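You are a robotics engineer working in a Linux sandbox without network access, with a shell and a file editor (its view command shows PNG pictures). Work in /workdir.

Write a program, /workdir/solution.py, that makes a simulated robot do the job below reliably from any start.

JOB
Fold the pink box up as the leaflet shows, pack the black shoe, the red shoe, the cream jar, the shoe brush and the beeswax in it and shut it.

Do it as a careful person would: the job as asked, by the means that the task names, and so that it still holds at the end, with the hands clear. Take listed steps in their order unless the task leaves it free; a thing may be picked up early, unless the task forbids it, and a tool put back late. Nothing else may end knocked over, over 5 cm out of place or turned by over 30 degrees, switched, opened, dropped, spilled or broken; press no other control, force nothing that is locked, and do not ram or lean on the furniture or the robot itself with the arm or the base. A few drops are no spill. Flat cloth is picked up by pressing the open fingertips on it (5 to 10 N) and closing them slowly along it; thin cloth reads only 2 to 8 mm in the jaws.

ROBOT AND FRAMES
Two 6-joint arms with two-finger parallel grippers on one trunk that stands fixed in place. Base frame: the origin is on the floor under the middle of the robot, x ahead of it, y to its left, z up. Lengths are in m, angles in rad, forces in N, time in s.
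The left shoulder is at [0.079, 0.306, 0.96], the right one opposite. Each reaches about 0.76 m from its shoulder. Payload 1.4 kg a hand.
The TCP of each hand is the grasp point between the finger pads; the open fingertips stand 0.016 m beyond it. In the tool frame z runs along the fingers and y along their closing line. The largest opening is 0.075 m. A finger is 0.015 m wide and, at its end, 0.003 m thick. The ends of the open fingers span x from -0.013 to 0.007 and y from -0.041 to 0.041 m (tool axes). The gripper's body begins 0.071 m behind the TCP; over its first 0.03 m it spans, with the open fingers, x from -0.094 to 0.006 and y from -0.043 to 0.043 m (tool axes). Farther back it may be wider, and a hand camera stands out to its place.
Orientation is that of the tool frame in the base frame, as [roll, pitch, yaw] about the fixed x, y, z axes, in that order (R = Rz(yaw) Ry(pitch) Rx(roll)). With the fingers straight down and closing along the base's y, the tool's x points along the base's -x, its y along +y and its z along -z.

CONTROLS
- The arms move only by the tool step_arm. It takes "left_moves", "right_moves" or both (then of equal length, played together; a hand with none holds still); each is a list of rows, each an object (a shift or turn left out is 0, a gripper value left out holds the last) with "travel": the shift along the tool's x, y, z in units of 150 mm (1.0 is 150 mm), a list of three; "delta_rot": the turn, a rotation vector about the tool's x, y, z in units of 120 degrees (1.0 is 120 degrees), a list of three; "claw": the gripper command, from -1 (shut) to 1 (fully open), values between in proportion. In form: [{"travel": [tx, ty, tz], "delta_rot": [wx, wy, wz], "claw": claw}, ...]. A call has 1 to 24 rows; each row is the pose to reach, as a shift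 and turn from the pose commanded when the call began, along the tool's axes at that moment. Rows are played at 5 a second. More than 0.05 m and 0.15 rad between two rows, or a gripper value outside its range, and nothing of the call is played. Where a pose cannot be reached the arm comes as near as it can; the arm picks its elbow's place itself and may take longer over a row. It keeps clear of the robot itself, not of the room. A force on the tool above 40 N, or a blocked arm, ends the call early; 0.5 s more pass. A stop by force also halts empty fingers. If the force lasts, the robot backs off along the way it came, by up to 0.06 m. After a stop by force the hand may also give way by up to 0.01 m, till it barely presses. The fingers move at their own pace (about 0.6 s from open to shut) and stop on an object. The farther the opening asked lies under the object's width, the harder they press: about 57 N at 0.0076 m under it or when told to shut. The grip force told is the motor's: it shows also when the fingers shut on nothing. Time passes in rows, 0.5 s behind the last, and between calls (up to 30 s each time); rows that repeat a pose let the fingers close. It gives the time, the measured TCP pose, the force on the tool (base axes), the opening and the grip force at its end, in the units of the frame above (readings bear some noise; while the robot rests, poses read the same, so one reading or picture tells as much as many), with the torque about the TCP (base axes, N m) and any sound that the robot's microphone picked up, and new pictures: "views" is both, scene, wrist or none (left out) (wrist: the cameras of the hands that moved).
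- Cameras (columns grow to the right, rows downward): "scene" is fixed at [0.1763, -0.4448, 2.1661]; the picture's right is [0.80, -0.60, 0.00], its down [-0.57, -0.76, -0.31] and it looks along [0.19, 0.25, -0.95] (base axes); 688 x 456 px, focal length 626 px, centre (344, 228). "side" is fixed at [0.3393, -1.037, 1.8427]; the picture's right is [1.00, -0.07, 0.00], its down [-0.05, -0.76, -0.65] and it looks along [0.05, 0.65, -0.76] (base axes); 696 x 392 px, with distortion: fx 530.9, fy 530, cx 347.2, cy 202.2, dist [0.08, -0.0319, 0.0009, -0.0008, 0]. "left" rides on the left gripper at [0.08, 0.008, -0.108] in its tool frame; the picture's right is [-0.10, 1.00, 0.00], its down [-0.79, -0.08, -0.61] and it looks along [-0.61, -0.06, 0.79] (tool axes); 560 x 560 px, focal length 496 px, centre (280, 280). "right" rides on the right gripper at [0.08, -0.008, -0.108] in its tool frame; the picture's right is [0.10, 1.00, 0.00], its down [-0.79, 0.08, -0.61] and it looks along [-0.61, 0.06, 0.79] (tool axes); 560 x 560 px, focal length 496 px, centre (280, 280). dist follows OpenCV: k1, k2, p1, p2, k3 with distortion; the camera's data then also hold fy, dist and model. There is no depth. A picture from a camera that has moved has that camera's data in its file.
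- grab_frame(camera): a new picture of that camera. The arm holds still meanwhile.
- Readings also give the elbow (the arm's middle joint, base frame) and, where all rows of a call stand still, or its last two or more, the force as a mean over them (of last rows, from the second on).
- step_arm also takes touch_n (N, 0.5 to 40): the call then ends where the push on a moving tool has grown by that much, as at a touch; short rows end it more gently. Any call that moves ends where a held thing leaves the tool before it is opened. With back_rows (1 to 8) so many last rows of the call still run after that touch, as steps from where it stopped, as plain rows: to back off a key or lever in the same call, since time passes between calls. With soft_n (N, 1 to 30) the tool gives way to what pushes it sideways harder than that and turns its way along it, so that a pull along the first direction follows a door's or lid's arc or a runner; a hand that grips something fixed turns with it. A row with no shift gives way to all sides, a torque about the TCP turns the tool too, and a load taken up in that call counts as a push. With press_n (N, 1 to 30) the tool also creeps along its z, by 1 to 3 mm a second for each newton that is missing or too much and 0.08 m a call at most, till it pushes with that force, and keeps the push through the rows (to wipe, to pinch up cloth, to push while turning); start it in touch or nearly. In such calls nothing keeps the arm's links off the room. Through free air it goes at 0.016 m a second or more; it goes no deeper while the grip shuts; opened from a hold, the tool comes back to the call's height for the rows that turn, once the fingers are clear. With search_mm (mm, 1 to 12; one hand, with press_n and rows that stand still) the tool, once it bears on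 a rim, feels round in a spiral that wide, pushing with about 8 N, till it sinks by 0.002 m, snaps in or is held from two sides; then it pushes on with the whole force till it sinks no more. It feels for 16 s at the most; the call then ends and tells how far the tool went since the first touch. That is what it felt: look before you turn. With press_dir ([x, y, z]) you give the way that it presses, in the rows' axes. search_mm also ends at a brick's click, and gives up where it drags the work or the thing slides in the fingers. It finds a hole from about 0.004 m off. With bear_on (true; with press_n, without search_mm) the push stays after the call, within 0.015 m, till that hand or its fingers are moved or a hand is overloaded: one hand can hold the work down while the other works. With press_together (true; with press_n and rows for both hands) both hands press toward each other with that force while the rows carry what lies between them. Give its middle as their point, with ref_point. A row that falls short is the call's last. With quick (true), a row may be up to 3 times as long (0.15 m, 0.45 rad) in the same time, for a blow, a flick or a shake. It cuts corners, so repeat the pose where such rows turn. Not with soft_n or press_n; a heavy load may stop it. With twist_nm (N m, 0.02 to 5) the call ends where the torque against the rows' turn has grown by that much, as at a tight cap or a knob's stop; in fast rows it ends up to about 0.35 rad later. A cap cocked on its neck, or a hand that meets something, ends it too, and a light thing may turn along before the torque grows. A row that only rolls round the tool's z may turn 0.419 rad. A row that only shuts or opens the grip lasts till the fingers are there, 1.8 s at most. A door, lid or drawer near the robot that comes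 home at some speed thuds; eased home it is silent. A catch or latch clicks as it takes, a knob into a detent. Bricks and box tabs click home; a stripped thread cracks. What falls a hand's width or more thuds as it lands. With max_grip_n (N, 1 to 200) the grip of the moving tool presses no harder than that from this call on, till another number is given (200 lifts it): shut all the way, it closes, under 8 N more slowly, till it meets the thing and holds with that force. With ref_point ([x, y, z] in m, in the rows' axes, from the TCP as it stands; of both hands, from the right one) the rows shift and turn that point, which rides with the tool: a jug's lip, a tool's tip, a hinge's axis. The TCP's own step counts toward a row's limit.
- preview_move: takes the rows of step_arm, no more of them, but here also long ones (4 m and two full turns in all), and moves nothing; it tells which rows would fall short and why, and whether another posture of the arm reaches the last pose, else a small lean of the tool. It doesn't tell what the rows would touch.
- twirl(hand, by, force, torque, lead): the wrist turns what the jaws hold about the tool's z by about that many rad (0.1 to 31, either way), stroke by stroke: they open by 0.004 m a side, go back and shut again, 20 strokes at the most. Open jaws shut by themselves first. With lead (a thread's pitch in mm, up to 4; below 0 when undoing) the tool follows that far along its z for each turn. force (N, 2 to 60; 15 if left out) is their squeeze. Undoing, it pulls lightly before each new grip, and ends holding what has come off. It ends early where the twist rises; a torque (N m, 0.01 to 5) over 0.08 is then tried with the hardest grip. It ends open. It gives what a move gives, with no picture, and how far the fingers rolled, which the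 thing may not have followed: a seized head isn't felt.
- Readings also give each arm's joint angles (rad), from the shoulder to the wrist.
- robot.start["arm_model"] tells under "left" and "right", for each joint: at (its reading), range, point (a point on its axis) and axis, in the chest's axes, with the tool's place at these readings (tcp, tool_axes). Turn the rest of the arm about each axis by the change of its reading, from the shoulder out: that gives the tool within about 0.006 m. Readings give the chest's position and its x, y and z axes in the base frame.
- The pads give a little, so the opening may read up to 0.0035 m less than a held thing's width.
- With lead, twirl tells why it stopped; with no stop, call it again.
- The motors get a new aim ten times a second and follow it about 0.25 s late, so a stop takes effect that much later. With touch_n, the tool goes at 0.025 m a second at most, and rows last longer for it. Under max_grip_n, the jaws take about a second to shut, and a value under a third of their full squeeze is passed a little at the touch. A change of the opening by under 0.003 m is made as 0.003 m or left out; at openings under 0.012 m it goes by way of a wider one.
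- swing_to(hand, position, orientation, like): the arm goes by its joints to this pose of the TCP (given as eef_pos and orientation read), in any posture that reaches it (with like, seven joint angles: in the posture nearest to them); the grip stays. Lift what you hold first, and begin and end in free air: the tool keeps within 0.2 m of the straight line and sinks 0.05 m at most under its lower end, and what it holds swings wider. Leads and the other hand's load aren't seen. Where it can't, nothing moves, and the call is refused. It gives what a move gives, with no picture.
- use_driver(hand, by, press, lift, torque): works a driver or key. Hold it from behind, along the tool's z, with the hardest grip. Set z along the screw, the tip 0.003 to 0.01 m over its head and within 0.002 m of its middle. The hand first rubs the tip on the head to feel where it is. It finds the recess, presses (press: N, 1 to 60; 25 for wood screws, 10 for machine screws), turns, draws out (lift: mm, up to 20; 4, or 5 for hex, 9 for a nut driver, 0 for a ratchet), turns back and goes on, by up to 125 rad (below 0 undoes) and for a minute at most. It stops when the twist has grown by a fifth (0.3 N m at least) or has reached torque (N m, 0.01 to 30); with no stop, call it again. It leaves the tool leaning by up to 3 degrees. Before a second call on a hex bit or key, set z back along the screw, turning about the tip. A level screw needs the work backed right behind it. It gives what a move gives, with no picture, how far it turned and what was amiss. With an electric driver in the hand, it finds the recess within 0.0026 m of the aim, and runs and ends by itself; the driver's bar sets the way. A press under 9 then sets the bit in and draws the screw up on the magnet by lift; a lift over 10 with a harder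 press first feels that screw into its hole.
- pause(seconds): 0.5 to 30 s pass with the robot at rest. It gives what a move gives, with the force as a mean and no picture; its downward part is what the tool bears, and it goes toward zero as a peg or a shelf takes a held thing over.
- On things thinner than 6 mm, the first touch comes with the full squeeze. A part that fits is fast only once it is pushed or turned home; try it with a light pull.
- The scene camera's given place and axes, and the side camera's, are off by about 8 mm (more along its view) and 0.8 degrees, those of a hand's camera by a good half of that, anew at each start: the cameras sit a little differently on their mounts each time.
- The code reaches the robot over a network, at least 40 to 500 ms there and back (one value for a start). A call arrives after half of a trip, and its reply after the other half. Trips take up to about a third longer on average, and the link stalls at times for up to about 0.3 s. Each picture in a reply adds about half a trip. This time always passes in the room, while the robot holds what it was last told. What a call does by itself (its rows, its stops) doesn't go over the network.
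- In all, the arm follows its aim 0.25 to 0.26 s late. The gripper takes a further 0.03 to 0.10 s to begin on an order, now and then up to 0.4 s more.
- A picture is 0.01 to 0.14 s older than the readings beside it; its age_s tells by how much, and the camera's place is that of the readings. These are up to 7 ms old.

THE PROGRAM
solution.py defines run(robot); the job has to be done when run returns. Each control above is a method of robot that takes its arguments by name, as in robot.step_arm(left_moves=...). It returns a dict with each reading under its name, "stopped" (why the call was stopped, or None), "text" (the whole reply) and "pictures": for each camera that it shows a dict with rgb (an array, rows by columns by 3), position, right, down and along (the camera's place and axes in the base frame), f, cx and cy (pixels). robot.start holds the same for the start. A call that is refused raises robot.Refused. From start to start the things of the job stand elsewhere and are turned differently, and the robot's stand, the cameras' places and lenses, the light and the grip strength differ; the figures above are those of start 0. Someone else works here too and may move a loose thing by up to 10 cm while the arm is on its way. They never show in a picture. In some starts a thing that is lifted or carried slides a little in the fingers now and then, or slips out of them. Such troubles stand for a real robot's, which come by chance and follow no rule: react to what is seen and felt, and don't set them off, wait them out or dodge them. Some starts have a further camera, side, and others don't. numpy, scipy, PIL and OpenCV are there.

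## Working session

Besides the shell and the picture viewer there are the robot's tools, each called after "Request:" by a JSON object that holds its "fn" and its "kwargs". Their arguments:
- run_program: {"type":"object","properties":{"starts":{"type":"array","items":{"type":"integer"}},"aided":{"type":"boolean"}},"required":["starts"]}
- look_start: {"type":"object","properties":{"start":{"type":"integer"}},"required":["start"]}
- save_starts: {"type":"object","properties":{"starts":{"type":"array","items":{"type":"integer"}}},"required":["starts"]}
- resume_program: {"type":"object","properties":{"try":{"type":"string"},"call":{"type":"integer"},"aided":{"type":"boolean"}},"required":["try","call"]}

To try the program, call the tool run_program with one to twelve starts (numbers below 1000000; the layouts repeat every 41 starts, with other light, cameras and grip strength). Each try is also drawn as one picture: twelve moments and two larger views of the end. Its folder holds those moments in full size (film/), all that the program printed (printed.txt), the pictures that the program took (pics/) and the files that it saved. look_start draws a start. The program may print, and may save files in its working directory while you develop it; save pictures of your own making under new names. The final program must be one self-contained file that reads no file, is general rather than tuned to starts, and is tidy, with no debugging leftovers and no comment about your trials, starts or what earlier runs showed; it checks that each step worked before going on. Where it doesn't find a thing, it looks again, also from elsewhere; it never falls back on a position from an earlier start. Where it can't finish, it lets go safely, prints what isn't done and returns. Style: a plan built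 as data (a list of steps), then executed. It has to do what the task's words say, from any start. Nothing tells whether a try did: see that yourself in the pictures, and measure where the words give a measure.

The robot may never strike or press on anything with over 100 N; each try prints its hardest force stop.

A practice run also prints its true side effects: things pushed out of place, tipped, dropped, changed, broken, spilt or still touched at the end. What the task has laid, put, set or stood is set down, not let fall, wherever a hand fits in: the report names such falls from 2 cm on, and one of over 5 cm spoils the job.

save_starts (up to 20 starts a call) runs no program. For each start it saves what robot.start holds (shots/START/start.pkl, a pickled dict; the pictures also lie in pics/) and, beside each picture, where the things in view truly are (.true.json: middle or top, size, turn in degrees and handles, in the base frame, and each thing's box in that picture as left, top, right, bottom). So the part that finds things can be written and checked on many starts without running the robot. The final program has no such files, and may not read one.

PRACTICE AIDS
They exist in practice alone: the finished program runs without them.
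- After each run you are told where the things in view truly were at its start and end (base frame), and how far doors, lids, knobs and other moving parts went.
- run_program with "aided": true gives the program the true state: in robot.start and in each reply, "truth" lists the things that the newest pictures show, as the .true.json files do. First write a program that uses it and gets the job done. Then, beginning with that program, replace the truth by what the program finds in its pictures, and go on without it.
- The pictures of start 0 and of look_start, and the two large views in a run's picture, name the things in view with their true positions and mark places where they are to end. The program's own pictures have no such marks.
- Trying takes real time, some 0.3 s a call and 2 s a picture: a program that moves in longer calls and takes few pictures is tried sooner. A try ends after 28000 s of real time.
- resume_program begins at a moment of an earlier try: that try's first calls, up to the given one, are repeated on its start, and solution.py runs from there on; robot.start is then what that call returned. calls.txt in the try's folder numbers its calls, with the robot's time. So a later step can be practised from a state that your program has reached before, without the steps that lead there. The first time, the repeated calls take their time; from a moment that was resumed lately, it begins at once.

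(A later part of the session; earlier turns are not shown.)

```bash
cd /workdir; cat >> y6.py <<'EOF'


class FlapGrip(Grip):
    """The lid sinks back while its flap is folded."""

    def __init__(self, angles, sink, *grip):
        super().__init__(np.eye(4), *grip)
        self.angles, self.sink = angles, sink

    def at(self, angle, *place, **options):
        wall = self.angles["back wall"] - self.sink * max(angle - self.ahead, 0) / (self.most - self.ahead)
        plain = copy.copy(self)
        plain.frame = self.frame @ crease_frame({**self.angles, "back wall": wall}, "lid flap")
        return Grip.at(plain, angle, *place, **options)


def flap_ways(angles, name, most=105, sink=0):
    grips = [FlapGrip(angles, sink, sense, pitch, ahead, (15 + 6 * abs(sin(pitch)), 85 * np.sign(pitch) * (abs(pitch) > 35)), most)
             for sense in (1, -1) for pitch in (-75, -60, -45, -30, -15, 0, 15, 30, 45, 60, 75) for ahead in (0, 25, 45)]
    return (Ways(grips, surface(angles, [name, "lid", "left wing", "right wing"])),
            Ways(holds([(x, y) for x in (-70, 0, 70) for y in (-25, 15)], (0, 45, 90, 135), (0, 0, -10)), swept(angles, name, 90)))
EOF
cat > t1.py <<'EOF'
from maps import *
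exec(open('y6.py').read())
Y=(-30,0,30,60,75,90)
for bw,lid,most,sink in ((19,12,105,0),(19,12,145,15),(35,12,105,0),(55,12,105,0),(55,12,105,25),(55,12,145,45)):
    A={**F,'back wall':bw,'lid':lid,'left wing':83,'right wing':83}
    j=flap_ways(A,'lid flap',most,sink); fmap('flap %d %d most %d sink %d'%(bw,lid,most,sink), [j], Y, xs=(360,400,440,480))
    s,a,b=arrange(cell,shift(440,0,TABLE)@rz(90),*j); print(s, a and (a.sense,a.pitch,a.ahead))
EOF
python3 t1.py
```

```text
flap 19 12 most 105 sink 0 0.009 s
         yaw -30     |     yaw 0      |     yaw 30     |     yaw 60     |     yaw 75     |     yaw 90    
480   20 20 21 22 22 | 11 20 21 20 20 | 11  9  5  .  . |  .  .  .  6  7 |  7  7  7 18 20 | 17 17 16 17 17
440   20 21 21 22 22 | 20 20 20 20 17 |  9  9  4  .  . | -1  .  0  0  . |  2  9 19 20 19 |  .  .  .  .  .
400   19 21 22 22 22 | 20 18 18 20 14 | 14  9  4  .  . |  .  .  .  0  5 |  .  .  .  .  . |  .  .  .  .  .
360   18 18 22 22 22 | 18 18 14 19 13 | 14 11  4  .  . |  .  1  8 13  9 |  .  .  .  .  . |  .  .  .  .  .
-inf None
flap 19 12 most 145 sink 15 0.008 s
         yaw -30     |     yaw 0      |     yaw 30     |     yaw 60     |     yaw 75     |     yaw 90    
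480    3  6 10 19 19 |  5 17 18 18 18 |  .  .  .  .  . |  .  .  .  .  . |  2  2  2  2 -0 | 16 10  7 10 16
440    6  9 13 19 19 |  .  8  9  9  5 |  .  .  .  .  . |  .  .  .  .  . |  .  .  .  .  5 |  .  .  .  .  .
400    7 13 13 13 19 |  8  .  .  4  . |  .  .  .  .  . |  .  .  .  .  . |  .  .  .  .  . |  .  .  .  .  .
360   13 13 12  5  1 | 13  1  .  3  . |  .  .  .  .  . |  .  .  .  .  . |  .  .  .  .  . |  .  .  .  .  .
-inf None
flap 35 12 most 105 sink 0 0.014 s
         yaw -30     |     yaw 0      |     yaw 30     |     yaw 60     |     yaw 75     |     yaw 90    
480   20 20 21 22 22 | 11 20 21 21 18 | -1  .  .  .  . | 22 21 21 19 10 | 22 22 21 19 12 | 20 20 17 20 20
440   20 21 21 22 22 | 20 21 21 20 14 |  . -1  7  6  3 | 20 20 20 19  9 | 20 20 20 19 11 | 22 17 15 17 22
400   12 21 22 22 22 |  6  8  9  8  . |  8  8  8  8  6 |  .  2  5  5  5 |  5  5  5 18  9 |  7  7  7  7  7
360    9 12 22 22 22 |  7  9  4  .  . |  3  .  .  .  . |  .  .  .  .  . |  .  .  . -0 -0 |  .  .  .  .  .
15.043124870549953 (1, 60, 45)
flap 55 12 most 105 sink 0 0.012 s
         yaw -30     |     yaw 0      |     yaw 30     |     yaw 60     |     yaw 75     |     yaw 90    
480    3  7 21 22 22 |  4 12  5 10 12 |  5  2  .  .  . | 22 21 20  1  . | 22 12 15  0  . | 12  .  .  . 12
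440    3  2 21 22 22 | 14  5  4  .  0 | 10  7 -0  .  . | 22 22 11 14  1 | 22 13  3  .  4 | 16  2  .  2 16
400    3  5 18 22 16 | 12  .  .  .  . |  4  5  .  .  . | 22 22 15 15  5 | 22 18  3 -1  . | 18  5  .  5 18
360    5  5  4  6  8 |  .  .  .  .  . |  6  .  .  .  . | 22 22 20  6  7 | 15 17  8  6  . |  5  8  3  8  5
-inf None
flap 55 12 most 105 sink 25 0.017 s
         yaw -30     |     yaw 0      |     yaw 30     |     yaw 60     |     yaw 75     |     yaw 90    
480   20 20 21 22 22 | 11 20 21 22 22 | 11  4  .  .  . | 22 22 22  1  . | 22 22 21 14 16 | 22 22 21 22 22
440   20 21 21 22 22 | 20 21 21 22 18 |  3  3  .  .  . | 16 16 16 16  1 | 22 22 22 20 18 | 22 22 22 22 22
400   15 21 21 22 22 | 11  7  4  6  3 |  7  5  3  2  . |  2  1  2  5  5 | 20 20 19 20 22 | 22 22 22 22 22
360   13 11 21 21 22 | 11  6  5  8  . |  1  2  .  .  . |  .  4  5  5  5 |  7  9 12 19 22 |  7  5  5  5  7
22.0 (-1, -60, 0)
flap 55 12 most 145 sink 45 0.016 s
         yaw -30     |     yaw 0      |     yaw 30     |     yaw 60     |     yaw 75     |     yaw 90    
480    6  9  9 15 16 |  5 14 11 15  7 |  .  .  .  .  . | 16 16 16  1  . | 17 18 14 11  3 |  7 13 15 13  7
440    9 10 11 11 16 |  . 11 14 15  6 |  .  .  .  .  . |  .  .  .  .  . | 16 15 13 15 10 | 16 10 12 10 16
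400    9 11 11  8 12 |  .  .  .  .  . |  .  .  .  .  . |  .  .  .  .  . |  .  2  7 10 11 | 14 16 13 16 14
360    2 11 11  0  0 |  .  .  .  .  . |  .  .  .  .  . |  .  .  .  .  . |  .  7  9  9  8 |  .  .  .  .  .
12.07276954984855 (1, -45, 0)
```

```bash
cd /workdir; grep -h "clamped\|over\|astride" runs/072_start18/printed.txt runs/065_start18/printed.txt | cut -c1-150 | head -12
python3 - <<'EOF'
p='/workdir/src/e_start.py'; s=open(p).read()
s=s.replace('''def park(cell, *hands):
    for hand in hands or HANDS:
        arm, place = cell.arms[hand], (200, 560 * SIDE[hand], 990)
        if np.linalg.norm(arm.goal.tool[:3, 3] - place) > 30 or arm.goal.gap < OPEN - 3:
            arm.swing(Pose(shift(*place) @ upright(hand, place), OPEN))
''','''def travel(arm, pose):
    """Swing to a pose, high enough to pass over all that stands on the table."""
    obstacles, best = arm.cell.obstacles(), (-np.inf, None)
    ends = stack([Pose(arm.goal.tool, arm.goal.gap), pose])
    for level in TABLE + np.array([0, 100, 140, 180, 220, 260, 300]):
        raised = shift(z=np.maximum(level - ends.tool[:, 2, 3], 0)) @ ends.tool
        q = solve(arm.hand, np.array([ends.tool[0], *raised, ends.tool[1]]))
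        way = forward(arm.hand, np.concatenate([np.linspace(q[i], q[i + 1], count)[1:] for i, count in enumerate((4, 24, 4))]))
        room = hand_clearance(way, np.full(len(way), OPEN), obstacles)[np.min(length(way[:, None, :3, 3] - ends.tool[:, :3, 3]), 1) > 15]
        room = min(room.min(initial=ENOUGH), 10 * slack(q[1:3]).min() - 20)
        best = max(best, (room, raised), key=lambda option: option[0])
        if room >= ENOUGH:
            break
    up, over = best[1]
    if up[2, 3] > ends.tool[0, 2, 3] + 1:
        arm.move(Pose(up), step=40)
    arm.swing(Pose(over, pose.gap))
    if over[2, 3] > pose.tool[2, 3] + 1:
        arm.move(pose, step=35)


def park(cell, *hands):
    for hand in hands or HANDS:
        arm, place = cell.arms[hand], (200, 560 * SIDE[hand], 990)
        if length(arm.goal.tool[:3, 3] - place) > 30 or arm.goal.gap < OPEN - 3:
            travel(arm, Pose(shift(*place) @ upright(hand, place), OPEN))
''')
s=s.replace('''    poses = []
    for _ in range(1500):
        target = corners[random.integers(len(corners))]
        turn = upright(hand, target, *random.uniform((-10, -35, -100), (35, 35, 100)))
        pose = Pose(aimed(turn, target, random.uniform(250, 330)), OPEN)
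        x, y, z = pose.tool[:3, 3]
        lowest = min(z, apply(pose.tool, EYE)[2])
        if 250 < x < 500 and y * SIDE[hand] > -130 and lowest > TABLE + 110 and Sweep(arm, [pose]).room > 15:
            poses.append(pose)
    joints = np.array([arm.plan(pose)[0] for pose in poses]) * (2, 2, 2, 1.5, 1.5, 0.7)
''','''    poses = stack([Pose(aimed(upright(hand, target, *random.uniform((-10, -35, -100), (35, 35, 100))), target,
                              random.uniform(250, 330)), OPEN) for target in random.choice(corners, 1500)])
    x, y, z = poses.point().T
    poses = poses[(x > 250) & (x < 500) & (y * SIDE[hand] > -130) & (np.minimum(z, apply(poses.tool, EYE)[:, 2]) > TABLE + 100)]
    poses = poses[sweep(arm, poses, cell.fixtures)[0] > 15]
    joints = arm.plan(poses)[0] * (2, 2, 2, 1.5, 1.5, 0.7)
''')
open(p,'w').write(s)
p='/workdir/src/c_arm.py'; s=open(p).read()
s=s.replace('''        self.near_edge, self.left_edge = 0.0, 1000.0
''','''        self.near_edge, self.left_edge = 0.0, 1000.0
        self.fixtures = NOTHING
''').replace('''    def call(self, name''','''    def obstacles(self):
        return np.r_[apply(self.world.box(), surface(self.world.angles())), self.fixtures]

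    def call(self, name''')
open(p,'w').write(s)
EOF
cat > src/h_move.py <<'EOF'
# ---------------------------------------------------------------- moving the box

def box_at(x, y, yaw):
    return shift(x, y, TABLE) @ rz(yaw)


def place_of(box):
    return np.array([*box[:2, 3], bearing(*box[:2, 0])])


def glide(start, goal, count):
    """The box's poses on the straight way between two places."""
    return box_at(*(start + np.linspace(0, 1, count)[:, None] * (*(goal - start)[:2], wrap(goal[2] - start[2]))).T)


class Carry(Clamp):
    """The jaws hold an upright wall from above and take the box along."""

    RADIUS = 23.0

    def held(self, half=0.0, back=0.0):
        return self.around(86, half, half, back)

    def outline(self):
        return [self.held(14, 45), self.held(14)]


def carry_ways(angles):
    walls = [name for name in ("left side", "right side") if angles[name] > 75]
    carries = [Carry(crease_frame(angles, name), sense, pitch) for name in walls for sense in (1, -1) for pitch in (-30, -15, 0, 15, 30)]
    return Ways(carries, surface(angles, walls))


def best_carry(cell, ways, boxes):
    """The way and the hand that can take the box farthest through a row of poses, and how many poses that is."""
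    best = (1, -np.inf, None)
    for arm in cell.arms.values():
        rooms = dict(zip(ways.ways, ways.room))
        for count, box in enumerate(boxes, 1):
            rooms = {way: min(room, rooms[way]) for way, room, _ in ways.open_to(arm, box, cell.fixtures) if way in rooms and room > 5}
            for way, room in rooms.items():
                best = max(best, (count, room - way.cost, way.given(arm, boxes[0])), key=lambda option: option[:2])
    return best[0], best[2]


def carry(cell, way, boxes):
    world, arm = cell.world, way.arm
    take_places(cell, way)
    start = inverse(world.box())
    arm.move(way.held(14, 30))
    arm.settle(1.5)
    arm.move(way.held(14), *[way.held()] * 4)
    show("clamped", way)
    arm.move(*[way.held().moved(box @ start) for box in boxes[1:]], step=14, turn=5)
    arm.settle(1.5)
    way.frame = boxes[-1] @ start @ way.frame
    arm.move(*[way.held(14)] * 3, way.held(14, 45))
    world.state[world.BOX] = place_of(boxes[-1])
    leave_places(cell, way)
    world.doubt_box(8, 3)
    return world.see_box(cell.look("scene"), None, (8, 5, 4, 3, 2, 2))


EOF
cat > y8.py <<'EOF'
def go(cell, *stops):
    w = cell.world; stops = [w.state[:3].copy()] + [np.array(s, float) for s in stops]
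    boxes = np.concatenate([glide(a, b, int(max(length(b[:2] - a[:2]) / 20, abs(wrap(b[2] - a[2])) / 5)) + 2)[:-1] for a, b in zip(stops, stops[1:])] + [[box_at(*stops[-1])]])
    while len(boxes) > 1:
        n, way = best_carry(cell, carry_ways(w.angles()), boxes); note('carry %d of %d' % (n, len(boxes)), 0, way)
        carry(cell, way, boxes[:n]); boxes = boxes[n - 1:]
def turn_flap(cell, name, g, hold):
    arm, most = g.arm, g.most
    arm.move(g.at(0, 10, 50), g.at(0, 10, 50), g.at(0, 10, 30)); arm.settle(1.5)
    arm.move(g.at(0, 10)); show('astride', g)
    arm.move(g.at(0, 4), *[g.at(a) for a in np.linspace(0, g.ahead, 5)], *[g.at(g.ahead)] * 3, step=10); show('clamped', g)
    for b in (0.33, 0.66, 1):
        arm.move(*[g.at(g.ahead + (most - g.ahead) * a) for a in np.linspace(b - 0.25, b, 4)], turn=7); show(b, g)
    cell.call("pause", seconds=5)
    rest = 0.635 * (most - 11)
    arm.move(*[g.at(a) for a in np.linspace(most, rest, 6)], *[g.at(rest, 10)] * 2, g.at(rest, 10, 50), turn=7); show('rel', g)
    cell.world.set_angle(name, rest, 5)
def do(cell, name, ways, act):
    w = cell.world
    score, way, hold = arrange(cell, w.box(), *ways(w.angles(), name), cell.fixtures); note(name, score, way, hold)
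    take_places(cell, way, hold); act(cell, name, way, hold); leave_places(cell, way, hold); scene(cell)
EOF
cat > y9.py <<'EOF'
def run(robot):
    global hinges
    cell = begin(robot); DEV.strict = True; w = cell.world
    hinges = lambda: ' '.join('%s%.0f' % (v, DEV.truth[k]['now']) for k, v in SHORT.items() if k in DEV.seen and v in ('BW', 'LID', 'FLAP', 'WL', 'WR'))
    w.set_angle('back wall', 18.6, 1); w.set_angle('lid', 12.3, 1)
    go(cell, (460, 0, 0), (460, 0, 90), (445, 0, 90)); scene(cell); checkpoint(cell, 'turned')
    for n in ('left wing', 'right wing'): do(cell, n, wing_ways, turn_flap)
    checkpoint(cell, 'wings')
EOF
sed -i 's|cat src/\*.py dev.py $1 >|cat src/*.py dev.py $(echo $1 \| tr , " ") >|' mk.sh
sed -i 's/^NOTHING = .*$//' src/f_plan.py; sed -i 's/^TABLE = 740.0/TABLE = 740.0\nNOTHING = np.zeros((0, 3))/' src/a_geom.py
sed -i "s/^Arm.read_pose = .*/Arm.read_pose = lambda s: forward(s.hand, s.plan(s.goal)[0]) if hasattr(s, 'trim') else _rp(s)/; s/^Arm.gap = .*/Arm.gap = lambda s: max(s.goal.gap, 2) if hasattr(s, 'trim') else 75/; s/^Arm.resume = .*//" dryrun.py
./mk.sh y6.py,y8.py,y9.py runs/086_start18/ck_lid.pkl; python3 dryrun.py
```

```text
   over SL144 FL-18 BL-19
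   over SR143 FR-15 BR-16
   over SL85 FL153 BL-7 BR-4 FW1 BW-5 LID4
   over SR87 FR147 BL-7 BR-4 FW1
   over SL86 SR84 FL90 FR86 BL151 FW-5 WT1 IW2 BW1
   over SL85 SR86 FL90 FR86 BR146
overlap 2.6
overlap 3.5
overlap 3.5
  astride tip [15.8 13.3] P [-0.1  0.1 -0.2] g40 SR43 FR1
  clamped tip [-2.6 20.1] P [ 1.   0.3 -1.6] g2 SR73 FR1
  over tip [-20.6  12.6] P [ 3.7 -0.7 -4.4] g2 SR142 FR-13 BR-13
call 360
== carry 4 of 27 score 0 right {'sense': 1, 'along': 0.0, 'pitch': -30, 'cost': 3.75} None
== carry 21 of 24 score 0 left {'sense': 1, 'along': 0.0, 'pitch': -30, 'cost': 3.75} None
== carry 4 of 4 score 0 right {'sense': 1, 'along': 0.0, 'pitch': 0, 'cost': 0.0} None
== left wing score 17 right {'sense': -1, 'pitch': np.float64(-40.0), 'ahead': 45, 'most': 142, 'cost': 3.0} (array([ 0., 15.]), [0.0, -0.0, -1.0])
== right wing score 17 left {'sense': 1, 'pitch': np.float64(40.0), 'ahead': 45, 'most': 142, 'cost': 3.0} (array([-70.,  15.]), [0.0, -0.0, -1.0])
dry ok 416 calls 1 s
```

Request:
{"fn": "resume_program", "kwargs": {"try": "086_start18", "call": 360, "aided": true}}

```text
start 18: the program ran to its end; ended at 915 s after 83 calls; force stops 0; side effects: none; picture: runs/088_start18/film.png
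truly, at the start (base frame, m): pink box middle [0.369, -0.078, 0.741], turned -2.0 degrees; black shoe middle [0.467, 0.286, 0.755], turned 96.0 degrees; pink box inside top [0.369, -0.077, 0.743], turned -2.0 degrees; red shoe middle [0.308, 0.339, 0.755], turned -48.0 degrees; cream jar middle [0.199, -0.373, 0.755], turned 26.0 degrees; shoe brush middle [0.521, -0.323, 0.753], turned -135.0 degrees; beeswax middle [0.433, -0.295, 0.751], turned -139.0 degrees; pink box inner wall middle [0.363, -0.215, 0.741], turned to 0.0 degrees (shut 90.0, open 0.0); pink box wall top middle [0.364, -0.192, 0.741], turned to -0.0 degrees (shut 90.0, open 0.0); pink box front wall middle [0.365, -0.168, 0.741], turned to -0.0 degrees (shut 90.0, open 0.0); pink box left front ear middle [0.223, -0.164, 0.741], turned to 0.0 degrees (shut 90.0, open 0.0); pink box left side middle [0.227, -0.072, 0.741], turned to 0.0 degrees (shut 90.0, open 0.0); pink box right front ear middle [0.507, -0.175, 0.741], turned to 0.0 degrees (shut 90.0, open 0.0); orange last forepart middle [0.326, -0.445, 0.767], turned -90.0 degrees; pink box right side middle [0.511, -0.084, 0.741], turned to 0.0 degrees (shut 90.0, open 0.0); pink box back wall middle [0.372, 0.011, 0.741], turned to -0.0 degrees (shut 90.0, open 0.0)
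truly, at the end (base frame, m): pink box middle [0.439, -0.003, 0.741], turned 90.0 degrees; black shoe middle [0.473, 0.293, 0.755], turned 90.0 degrees; pink box inside top [0.437, -0.003, 0.743], turned 90.0 degrees; red shoe middle [0.308, 0.339, 0.755], turned -48.0 degrees; cream jar middle [0.199, -0.373, 0.755], turned 26.0 degrees; shoe brush middle [0.521, -0.323, 0.753], turned -135.0 degrees; beeswax middle [0.433, -0.295, 0.751], turned -139.0 degrees; red last forepart middle [0.327, -0.53, 0.767], turned -90.0 degrees; green last forepart middle [0.326, -0.615, 0.767], turned -90.0 degrees; orange last forepart middle [0.326, -0.445, 0.767], turned -90.0 degrees; yellow last forepart middle [0.471, -0.53, 0.767], turned -90.0 degrees; blue last forepart middle [0.471, -0.615, 0.767], turned -90.0 degrees
truly, parts that move: pink box inner wall turns from 90 (shut) to 0 (open) degrees: 0 at the start, 0 to 99.4 on the way, 99.3 at the end; pink box wall top turns from 90 (shut) to 0 (open) degrees: -0 at the start, -0 to 79.5 on the way, 79.5 at the end; pink box front wall turns from 90 (shut) to 0 (open) degrees: -0 at the start, -0 to 89.4 on the way, 89.4 at the end; pink box left front ear turns from 90 (shut) to 0 (open) degrees: 0 at the start, 0 to 89.5 on the way, 89.5 at the end; pink box left side turns from 90 (shut) to 0 (open) degrees: 0 at the start, 0 to 88.6 on the way, 88.4 at the end; pink box right front ear turns from 90 (shut) to 0 (open) degrees: 0 at the start, 0 to 0 on the way, 0 at the end; pink box right side turns from 90 (shut) to 0 (open) degrees: 0 at the start, 0 to 88.6 on the way, 88.4 at the end; pink box back wall turns from 90 (shut) to 0 (open) degrees: -0 at the start, -0.1 to 51.3 on the way, 15.7 at the end
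== carry 4 of 27 score 0 right {'sense': 1, 'along': 0.0, 'pitch': -30, 'cost': 3.75} None
  clamped tip [ 0.5 23.8] P [-0.1  0.2 -0.1] g2 BW18 LID14 WR0
== carry 21 of 24 score 0 left {'sense': 1, 'along': 0.0, 'pitch': -30, 'cost': 3.75} None
  clamped tip [ 0.4 23.4] P [ 0.3 -0.2  0.3] g2 BW18 LID14 WL0
== carry 4 of 4 score 0 right {'sense': 1, 'along': 0.0, 'pitch': 0, 'cost': 0.0} None
  clamped tip [ 0.9 23.3] P [ 0.1  0.1 -0.2] g2 BW18 LID14 WL0
scene 0.74 [441.9  -0.5  89.7] SL89 SR88 FL83 FR84 BL88 BR89 FW90 WT82 IW98 BW18 LID13 | 439 -2 z741 yaw90 t0 
CHECKPOINT turned call 401 t821
== left wing score 17 right {'sense': -1, 'pitch': np.float64(-40.0), 'ahead': 45, 'most': 142, 'cost': 3.0} (array([-0., 15.]), [0.0, -0.0, -1.0])
  astride miss [ 1.  -0.4  0.3] P [ 0.4  1.1 -1.3] g43 BW18 WL0
  clamped miss [-2.3 -0.3 -0.9] P [ 0.3  0.2 -0.1] g2 BW17 WL44
  0.33 miss [-1.2  0.7 -0. ] P [ 0.1 -0.6  0.3] g2 BW17 WL76
  0.66 miss [-1.6  1.9 -0. ] P [ 0.5 -0.7  0.1] g2 BW17 LID13 WL107
  1 miss [-1.5  2.7 -1.6] P [ 0.6 -0.7  0.4] g2 BW17 LID13 WL140 FLAP1
  rel miss [ 0.2 -0.1  0.6] P [ 0.1  0.1 -0.6] g20 BW17 WL82
scene 0.67 [439.7   0.1  89.2] SL89 SR88 FL83 FR84 BL88 BR90 FW90 WT82 IW98 BW18 LID13 WL89 | 439 -2 z741 yaw89 t0 
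== right wing score 17 left {'sense': 1, 'pitch': np.float64(40.0), 'ahead': 45, 'most': 142, 'cost': 3.0} (array([-70.,  15.]), [0.0, -0.0, -1.0])
  astride miss [-1.7  0.4  0.5] P [ 0.1 -1.  -1.4] g43 BW17 LID14 WR0
  clamped miss [-6.4  3.6 -4.1] P [ 0.9 -1.4 -0.8] g4 BW14 LID14 WR37
  0.33 miss [-4.2  2.8 -0.6] P [ 0.3 -0.1 -0.2] g4 BW14 LID16 WR68
  0.66 miss [-2.7  0.7  1.3] P [ 0.5  0.1 -0.9] g4 BW14 LID16 WR100 FLAP1
  1 miss [-3.  -2.2  0.3] P [ 0.9  0.9 -0.6] g4 BW15 LID15 WR134 FLAP1
  rel miss [-0.4 -0.4 -1.5] P [0.1 0.4 1.3] g20 BW16 WL82 WR78 FLAP1
scene 0.77 [439.7  -0.6  89.5] SL89 SR88 FL83 FR84 BL88 BR90 FW90 WT82 IW98 BW18 LID13 WL89 WR85 | 439 -3 z741 yaw90 t0 
CHECKPOINT wings call 443 t914
```

```bash
cd /workdir
python3 - <<'EOF'
p='/workdir/src/g_fold.py'; s=open(p).read()
a=s.index('class Twist(Way)'); b=s.index('class Roll(Finger)')
s=s[:a]+'''def mix(before, after, share):
    return {name: angle + (after[name] - angle) * share for name, angle in before.items()}


class Grip(Way):
    """The jaws take a flap and lead it from where it stands over a peak, and back to where it will rest.

    With no pitch the tool points at the crease, else partly along it. To spare the wrist it may start rolled ahead
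    of the flap, which the jaws then bring round as they shut.
    """

    def __init__(self, name, stages, sense, pitch, ahead, spot):
        self.name, self.spot, self.pitch, self.sense, self.ahead = name, spot, pitch, sense, ahead
        self.start, self.peak, self.rest = stages
        self.taken = {**self.start, name: self.start[name] + ahead}
        self.turn = rz(pitch) @ pose_of(np.c_[(0, sense, 0), (0, 0, -sense), (-1, 0, 0)])
        self.frame, self.cost = np.eye(4), ahead / 15

    def at(self, angles, play=0.0, back=0.0):
        lead, pivot = max(self.taken[self.name] - angles[self.name], 0), 8 * cos(self.pitch)
        flap = self.frame @ crease_frame(angles, self.name) @ ry(-angles[self.name]) @ shift(*self.spot)
        return Pose(flap @ shift(pivot) @ ry(-lead) @ shift(-pivot) @ self.turn @ shift(z=-TIP - back), 2 * play + 0.5 * lead)

    def through(self, before, after, count):
        return [self.at(mix(before, after, share)) for share in np.linspace(0, 1, count)]

    def outline(self):
        return [self.at(self.start, 10, 50), self.at(self.start, 10), *self.through(self.taken, self.peak, 4), self.at(self.rest, 10, 50)]


def grip_ways(angles, name, peak, places, touched, holding):
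    """Ways to grip a flap at places given as (pitch, spot), and to hold the box meanwhile."""
    peak = {**angles, **peak}
    rest = {**mix(peak, angles, 0.6), name: 0.635 * (peak[name] - 11)}
    grips = [Grip(name, (angles, peak, rest), sense, pitch, ahead, spot)
             for sense in (1, -1) for pitch, spot in places for ahead in (0, 25, 50)]
    stages = [mix(angles, peak, share) for share in (0, 0, 0, 1 / 3, 2 / 3, 1)] + [rest]
    return (Ways(grips, [surface(stage, touched) for stage in stages]),
            Ways(holding, np.concatenate([surface(stage) for stage in stages[2:6]])))


TRAY_HOLDS = holds([(x, y) for x in (-70, 0, 70) for y in (-25, 15)], (0, 45, 90, 135), (0, 0, -10))


def ear_ways(angles, name):
    outward, up = np.sign(CREASE[name][0, 3]), np.sign(crease_frame(angles, name)[2, 1])
    places = [(up * pitch, (33 - 6 * cos(pitch), up)) for pitch in (60, 75, 90, 105, 120)]
    spots = [(-outward * x, y) for x, y in ((65, 0), (80, 175), (0, 200), (70, -125))]
    return grip_ways(angles, name, {name: 153}, places, (name, PANELS[name][0]), holds(spots, (-45, 0, 45, 90), (0, 0, -8)))


def wing_ways(angles, name):
    up = np.sign(CREASE[name][0, 3])
    places = [(up * pitch, (16 + 8 * sin(pitch), up * 18 * sin(pitch))) for pitch in (20, 40, 55, 70, 85)]
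    return grip_ways(angles, name, {name: 145, "back wall": min(angles["back wall"], 30)}, places, [name], TRAY_HOLDS)


def flap_ways(angles, name):
    places = [(pitch, (15 + 6 * abs(sin(pitch)), 85 * np.sign(pitch) * (abs(pitch) > 35))) for pitch in range(-75, 76, 15)]
    return grip_ways(angles, name, {name: 105, "back wall": min(angles["back wall"], 35)}, places, [name], TRAY_HOLDS)


def turn_flap(cell, name, grip, _):
    arm = grip.arm
    arm.move(*[grip.at(grip.start, 10, 50)] * 2, grip.at(grip.start, 10, 30))
    arm.settle(1.5)
    arm.move(grip.at(grip.start, 10), grip.at(grip.start, 4), *grip.through(grip.start, grip.taken, 5), *[grip.at(grip.taken)] * 3, step=10)
    show("clamped", grip)
    arm.move(*grip.through(grip.taken, grip.peak, 12), turn=7)
    cell.call("pause", seconds=5)
    show("over", grip)
    arm.move(*grip.through(grip.peak, grip.rest, 6), *[grip.at(grip.rest, 10)] * 2, grip.at(grip.rest, 10, 50), turn=7)
    show("rel", grip)
    for crease, angle in grip.rest.items():
        if abs(angle - grip.start[crease]) > 0.1:
            cell.world.set_angle(crease, angle, 5)


'''+s[b:]
s=s.rstrip()+'''


class LidStroke(Finger):
    """A finger lifts the lid by the edge of its flap."""

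    def beside(self, height, force=(0, 0), off=5.0):
        return self.at(self.WIDTH + self.BACK + off, height - CARD / 2, self.LEAN, self.GAP, force)

    def along_arc(self, angle, rest, overlap, most):
        need = np.interp(angle, (rest, self.SPRING + rest, 90), (0, 260, 220)) / self.WIDTH
        inward = min(most, max(need, 0.0 if rest else 2.0) / max(sin(angle), 0.01))
        lift = (need - inward * sin(angle)) / max(cos(angle), 0.3)
        x, z = self.WIDTH * cos(angle) + CARD / 2 * sin(angle), self.WIDTH * sin(angle) - CARD / 2 * cos(angle)
        return self.at(x + self.BACK, z - overlap, self.LEAN, self.GAP, (-inward, lift))


class LidStart(LidStroke):
    WIDTH, SPRING, GAP, LEAN, BACK = 160.6, 15.0, 74.0, 4.0, 0.0

    def outline(self):
        return [self.beside(60), self.along_arc(0, 0, 0, 7), self.along_arc(30, 0, 0, 7)]


class LidRaise(LidStroke):
    WIDTH, SPRING, GAP, LEAN, BACK, MOST = 201.5, 24.0, 0.0, 12.0, 2.0, 108.0

    def along_arc(self, angle, rest, overlap, most):
        return super().along_arc(angle, rest, overlap + angle / 15, most)

    def outline(self):
        return [self.beside(60), self.along_arc(0, 0, 0, 7)] + [self.along_arc(angle, 5, 9, 5) for angle in (30, 60, 80, self.MOST)]


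def start_lid_ways(angles, name):
    frame = crease_frame(angles, name)
    strokes = [LidStart(frame, sense, pitch) for sense in (1, -1) for pitch in (-30, -15, 0, 15)]
    return (Ways(strokes, surface(angles, family(name))),
            Ways(holds([(x, 93) for x in (-25, 0, 25)], (-20, 0, 20), (0, 2, -18)), swept(angles, name, 15, 30)))


def start_lid(cell, name, stroke, _):
    meet_edge(stroke, 6)
    stroke.arm.move(*[stroke.along_arc(angle, 0, 0, 6) for angle in range(6, 25, 3)], step=5)
    show("up", stroke)
    stroke.arm.move(*[stroke.along_arc(angle, 9, 0, 6) for angle in range(22, 3, -2)], stroke.beside(10), stroke.beside(60), step=8)
    show("back", stroke)
    cell.world.set_angle(name, 6, 3)


def raise_lid_ways(angles, name):
    frame = crease_frame(angles, name)
    strokes = [LidRaise(frame, sense, pitch, along) for sense in (1, -1) for pitch in (-30, -15, 0, 15) for along in (-70, 0, 70)]
    return (Ways(strokes, surface(angles, family(name))),
            Ways(holds([(x, -35) for x in (-60, 0, 60)], (60, 90, 120), (0, 1, -10)), swept({**angles, "lid": 25}, name, 45, 70, 90)))


def raise_lid(cell, name, stroke, _):
    arm = stroke.arm
    meet_edge(stroke, 4)
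    arm.move(*[stroke.along_arc(angle, 0, 9, 5) for angle in range(3, 31, 3)], step=8)
    show(30, stroke)
    for top in (70, 90, stroke.MOST):
        arm.move(*[stroke.along_arc(angle, 7, 9, 5) for angle in np.arange(top - (36 if top == 70 else 16), top + 1, 4)], step=16)
        show(top, stroke)
    cell.call("pause", seconds=5)
    arm.move(*[stroke.along_arc(angle, 58, 9, 5) for angle in range(100, 49, -5)], step=20)
    arm.move(Pose(shift(z=50) @ arm.goal.tool))
    show("back", stroke)
    cell.world.set_angle(name, 52, 6)
    cell.world.set_angle("lid", 13, 4)


'''
open(p,'w').write(s)
p='/workdir/src/f_plan.py'; s=open(p).read()
s=s.replace('''    """Those of some ways for which the box itself, given as points, leaves room."""
''','''    """Those of some ways for which the box itself leaves room. It is given as points, at once or for each pose."""
''')
s=s.replace('''        room = np.minimum(hand_bottom(poses.tool, poses.gap), hand_clearance(poses.tool, poses.gap, points) + 3).min(1)
''','''        stages = points if isinstance(points, list) else [points] * poses.gap.shape[1]
        room = np.min([hand_clearance(poses.tool[:, i], poses.gap[:, i], stage) + 3 for i, stage in enumerate(stages)], 0)
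        room, points = np.minimum(room, hand_bottom(poses.tool, poses.gap).min(1)), np.r_[stages[0], stages[-2]]
''')
open(p,'w').write(s)
p='/workdir/y8.py'; s=open(p).read()
a=s.index('def turn_flap'); b=s.index('def do(')
s=s[:a]+s[b:]+'''def true_items():
    P = []
    for n in ('black shoe', 'red shoe', 'cream jar', 'shoe brush', 'beeswax'):
        t = DEV.truth[n]; a, b, h = np.array(t['size']) * 1000
        P.append(apply(box_at(t['centre'][0] * 1000, t['centre'][1] * 1000, t['yaw']), grid(np.linspace(-a / 2, a / 2, 4), np.linspace(-b / 2, b / 2, 8), (3, h))))
    return np.concatenate(P)
'''
open(p,'w').write(s)
EOF
cat > t1.py <<'EOF'
from maps import *
Y=(-30,-15,0,15,30,45,60,75,90)
xs=(320,360,400,440,480); ys=(-90,-30,30,90)
for n in HINGES:
    if 'ear' in n: fmap(n, [ear_ways(S,n)], Y, xs, ys)
fmap('lid1',[start_lid_ways(F,'lid')],Y,xs,ys); fmap('lid2',[raise_lid_ways({**F,'lid':6},'back wall')],Y,xs,ys)
A={**F,'back wall':52,'lid':13}
for n in ('left wing','right wing'): fmap(n,[wing_ways(A,n)],Y,xs,ys)
A={**F,'back wall':38,'lid':13,'left wing':83,'right wing':83}
fmap('flap',[flap_ways(A,'lid flap')],Y,xs,ys)
EOF
python3 t1.py
```

```text
left front ear 0.010 s
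       yaw -30    |  yaw -15    |   yaw 0     |   yaw 15    |   yaw 30    |   yaw 45    |   yaw 60    |   yaw 75    |   yaw 90   
480   21 22 22 22 | 20 22 21 21 | 20 20 20 22 | 20 22 22 22 | 22 22 22 22 | 22 22 22 22 | 22 22 22 22 | 14  7  .  . |  .  .  .  .
440   22 22 22 22 | 21 21 21 20 | 19 20 20 22 | 20 22 22 22 | 22 22 22 22 | 22 22 22 22 | 22 22 22 22 | 22 11 10  . |  .  .  .  .
400   13 16 15 19 |  9 19 19 20 | 19 20 20 22 | 20 22 22 22 | 22 22 22 22 | 22 22 22 22 | 22 22 22 22 | 22 22 15  5 |  .  .  .  .
360    .  .  .  . |  3  7 15 16 | 19 20 20 20 | 20 22 22 22 | 22 22 22 22 | 22 22 22 22 | 22 22 22 22 | 22 21 14  6 | 13  4  .  .
320    .  .  .  . |  .  .  .  . |  .  2  2  2 |  3  9  9  9 | 11 11 11 11 | 16 16 16 16 | 22 22 22 22 | 22 22 16  7 | 21 11  2  .
left back ear 0.011 s
       yaw -30    |  yaw -15    |   yaw 0     |   yaw 15    |   yaw 30    |   yaw 45    |   yaw 60    |   yaw 75    |   yaw 90   
480   21 22 22 22 | 20 22 21 19 | 20 19 19 21 | 22 22 22 22 | 22 22 22 22 | 22 22 22 22 | 22 22 20 20 | 20 20 20 19 | 19 19 19 12
440   22 22 22 22 | 22 22 22 20 | 20 20 19 20 | 20 22 22 22 | 22 22 22 22 | 22 22 22 21 | 22 22 20 20 | 20 20 20 19 | 19 19 19 13
400   22 22 22 22 | 22 22 22 20 | 21 20 20 20 | 19 20 20 20 | 19 19 19 19 | 15 15 15 15 | 13 13 13 13 | 20 19 19 18 | 20 19 17 17
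360   22 22 22 22 | 22 22 22 20 | 20 20 20 19 | 10 10  8  5 |  .  .  .  . |  .  .  .  . |  .  .  .  . |  .  .  .  . | 19 19  4  .
320    9  9  9  9 |  8  8  8  2 |  .  1  1  . |  .  .  .  . |  .  .  .  . |  .  .  .  . |  .  .  .  . |  .  .  .  . |  .  .  .  .
right front ear 0.005 s
       yaw -30    |  yaw -15    |   yaw 0     |   yaw 15    |   yaw 30    |   yaw 45    |   yaw 60    |   yaw 75    |   yaw 90   
480    .  .  .  . |  .  .  .  . |  .  .  .  . |  .  .  .  . |  .  .  .  . |  .  .  .  . |  .  .  .  . |  .  .  .  . |  .  .  .  .
440    .  . 16 22 |  .  .  . 10 |  .  .  .  . |  .  .  .  . |  .  .  .  . |  .  .  .  . |  .  .  .  . |  .  .  .  . |  .  .  .  .
400    2  2 14 22 |  .  . 22 22 |  .  .  3 22 |  .  .  . 20 |  .  .  . 19 |  .  .  .  . |  5  .  .  . |  .  .  .  . |  .  .  .  .
360    .  . 16 22 |  1 22 22 22 |  .  4 22 22 |  .  . 20 22 | -1  . 19 19 | 18  0  7  7 |  6  .  .  . |  .  .  .  . |  .  .  4 13
320    .  1 17 22 |  7 18 22 22 |  2 22 22 22 | 12 14 22 22 | 18  8 12 13 | 18  7 -1  0 |  8  .  .  . |  .  .  .  . |  .  2 11 22
right back ear 0.007 s
       yaw -30    |  yaw -15    |   yaw 0     |   yaw 15    |   yaw 30    |   yaw 45    |   yaw 60    |   yaw 75    |   yaw 90   
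480    .  .  .  . |  .  .  .  . |  .  .  .  . |  .  .  .  . |  .  .  .  . |  6  .  .  . |  .  .  .  . |  .  .  2 -1 | 12 19 19 19
440    .  .  .  . |  .  .  .  . |  .  .  .  . |  8  .  .  . | 22 14  .  . |  5  .  .  . |  .  .  .  . |  .  5  8 19 | 13 19 19 19
400   19  .  .  . | 20  .  .  . | 22  1  .  . | 22 22  .  . | 22 13  1  1 | 12  .  .  . |  .  .  .  . |  . 14 17 19 | 17 17 19 20
360   12 12  . -0 | 21 20  .  . | 22 22  2  . | 22 22 21  0 | 22 14  .  3 | 11  .  .  . |  .  .  . -0 |  .  6 19 19 |  .  4 19 19
320    6  5  5 19 | 21 13 11 15 | 21 21 21 12 | 22 22 17 15 | 22 16  0  . | 13  .  .  . |  .  .  .  8 |  .  . -1  4 |  .  .  .  .
lid1 0.006 s
       yaw -30    |  yaw -15    |   yaw 0     |   yaw 15    |   yaw 30    |   yaw 45    |   yaw 60    |   yaw 75    |   yaw 90   
480    .  .  .  . |  .  .  .  . |  .  .  .  . |  .  .  2  2 |  .  . -1  4 |  .  .  .  5 |  . -1  2  1 |  3  3  3  3 |  . -1 -1  .
440    .  .  1  0 |  .  .  3  2 |  .  .  1  4 |  .  2  2  4 |  .  1  2  6 |  .  .  3  3 |  .  .  1  3 |  .  .  .  . |  .  .  .  .
400    .  2  2  5 |  .  3  5  9 |  .  2  5  9 |  .  2  4  8 |  .  .  5  6 |  .  .  2  3 |  .  .  .  . |  .  .  .  . |  .  .  .  .
360    .  7  8  7 |  .  5  8 10 |  .  3  9 10 |  .  .  6  8 |  . -0  5  4 |  .  .  .  . |  .  .  .  . |  .  .  .  . |  .  .  .  .
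320    . 12  8  8 | -0  7  8  8 |  1  5 12 11 |  .  4  7  7 |  .  .  .  . |  .  .  .  . |  .  .  .  . |  .  .  .  . |  .  .  .  .
lid2 0.002 s
       yaw -30    |  yaw -15    |   yaw 0     |   yaw 15    |   yaw 30    |   yaw 45    |   yaw 60    |   yaw 75    |   yaw 90   
480    .  .  .  . |  .  .  .  . |  .  .  .  . |  .  .  .  . |  .  .  .  . |  .  .  .  . |  .  .  .  . |  .  .  .  . |  .  .  .  .
440    .  .  .  . |  .  .  .  . |  .  .  .  . |  .  .  .  . |  .  .  .  . |  .  .  .  . |  .  .  .  . |  .  .  .  . |  .  .  .  .
400    .  .  .  . |  .  .  .  . |  .  .  .  . |  .  .  .  . |  .  .  .  . |  .  .  .  . |  .  .  .  . |  .  .  .  . |  .  .  .  .
360    .  .  .  . |  .  .  .  . |  .  .  .  . |  .  .  .  . |  .  .  .  . |  .  .  .  . |  .  .  .  . |  .  .  .  . |  .  .  .  .
320    .  .  .  . |  .  .  .  . |  .  .  .  . |  .  .  .  . |  .  .  .  . |  .  .  .  . |  .  .  .  . |  .  .  .  . |  .  .  .  .
left wing 0.007 s
       yaw -30    |  yaw -15    |   yaw 0     |   yaw 15    |   yaw 30    |   yaw 45    |   yaw 60    |   yaw 75    |   yaw 90   
480    .  .  .  . |  .  .  .  . |  2  3  5  5 |  4  5  7  7 |  5  5  5  5 |  5  3  3  2 |  2  2  0  . |  1  4  4  6 |  5  7  7  6
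440    .  .  .  . |  .  .  3  3 |  3  5  5  5 |  5  5  5  5 |  5  5  5  5 |  5  5  5  2 |  2  2  2  2 |  2  3  5  6 |  5  7  7  7
400    .  .  .  . |  .  3  3  3 |  3  5  5  5 |  5  5  5  5 |  2  2  2  2 | -0  0  1  1 |  .  .  .  1 |  3  3  4  4 |  5  5  7  7
360    .  .  .  3 |  3  3  3  5 |  5  5  5  5 |  0  0  0  0 |  .  .  .  . |  .  .  .  . |  .  .  .  . |  .  .  .  . |  3  3  3  3
320   -1  . -0  3 |  1  3  5  5 |  .  0  0  0 |  .  .  .  . |  .  .  .  . |  .  .  .  . |  .  .  .  . |  .  .  .  . |  .  .  .  .
right wing 0.004 s
       yaw -30    |  yaw -15    |   yaw 0     |   yaw 15    |   yaw 30    |   yaw 45    |   yaw 60    |   yaw 75    |   yaw 90   
480    .  .  .  . |  .  .  .  . |  .  .  .  . |  .  .  .  . |  .  .  .  . |  6  6  6  6 | 10 10 10  6 |  9 10 10 10 |  9  8  6  4
440    .  .  .  . |  .  .  .  . |  .  .  .  . |  .  .  .  . |  .  .  .  3 |  6  6 10  6 | 10 10 10 10 | 10 10 10 10 |  8  6  6  4
400    .  .  .  . |  .  .  .  . |  .  .  .  . |  .  .  .  . |  .  6  6  6 |  6 10 10 10 | 10 10 10 10 | 15 12 10  9 |  6  6  4  4
360    .  .  .  . |  .  .  .  . |  .  .  .  . |  .  .  .  . |  6  6  6  6 |  6 10 10 10 | 10 13 10 10 |  6  6  6  6 |  3  3  3  3
320    .  .  .  . |  .  .  .  . |  .  .  .  . |  .  3  6  6 |  6  6  6 10 | 10 10 10 10 |  6  5  5  5 |  .  .  .  . |  .  .  .  .
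flap 0.021 s
       yaw -30    |  yaw -15    |   yaw 0     |   yaw 15    |   yaw 30    |   yaw 45    |   yaw 60    |   yaw 75    |   yaw 90   
480   17 18 18 19 | 17 18 18 19 | 17 17 18 18 |  6  6  4  . |  1  2 -0 -1 | 11 18 10  7 | 19 18 18 10 | 19 18 18  6 |  6  6  4  4
440   17 18 19 19 | 17 18 19 19 | 17 18 19  8 |  6  0  .  . |  .  7  7  3 | 10 10  9  7 | 19 19 18 18 | 19 19 18 16 | 17  5  3 17
400   17 19 19 19 | 18 19 19 19 |  8  9 10  . |  7  .  .  . |  9  9  9  8 | 10  9  8  8 |  8  7  7  7 | 10 10 10  6 | 17 16 16 17
360    9 19 19 19 |  9  8  8  9 |  9  7  0  . |  7  6  7  2 |  4  3  5  4 |  1  0 -1  . |  5  5  5  5 |  2  3  3  3 |  7  6  6  7
320    9 10 10 10 |  9  8  9  5 |  .  .  .  . |  .  .  .  . |  .  .  .  . |  .  0  3  2 |  .  .  .  1 | -1  1  1  3 |  .  .  .  .
```

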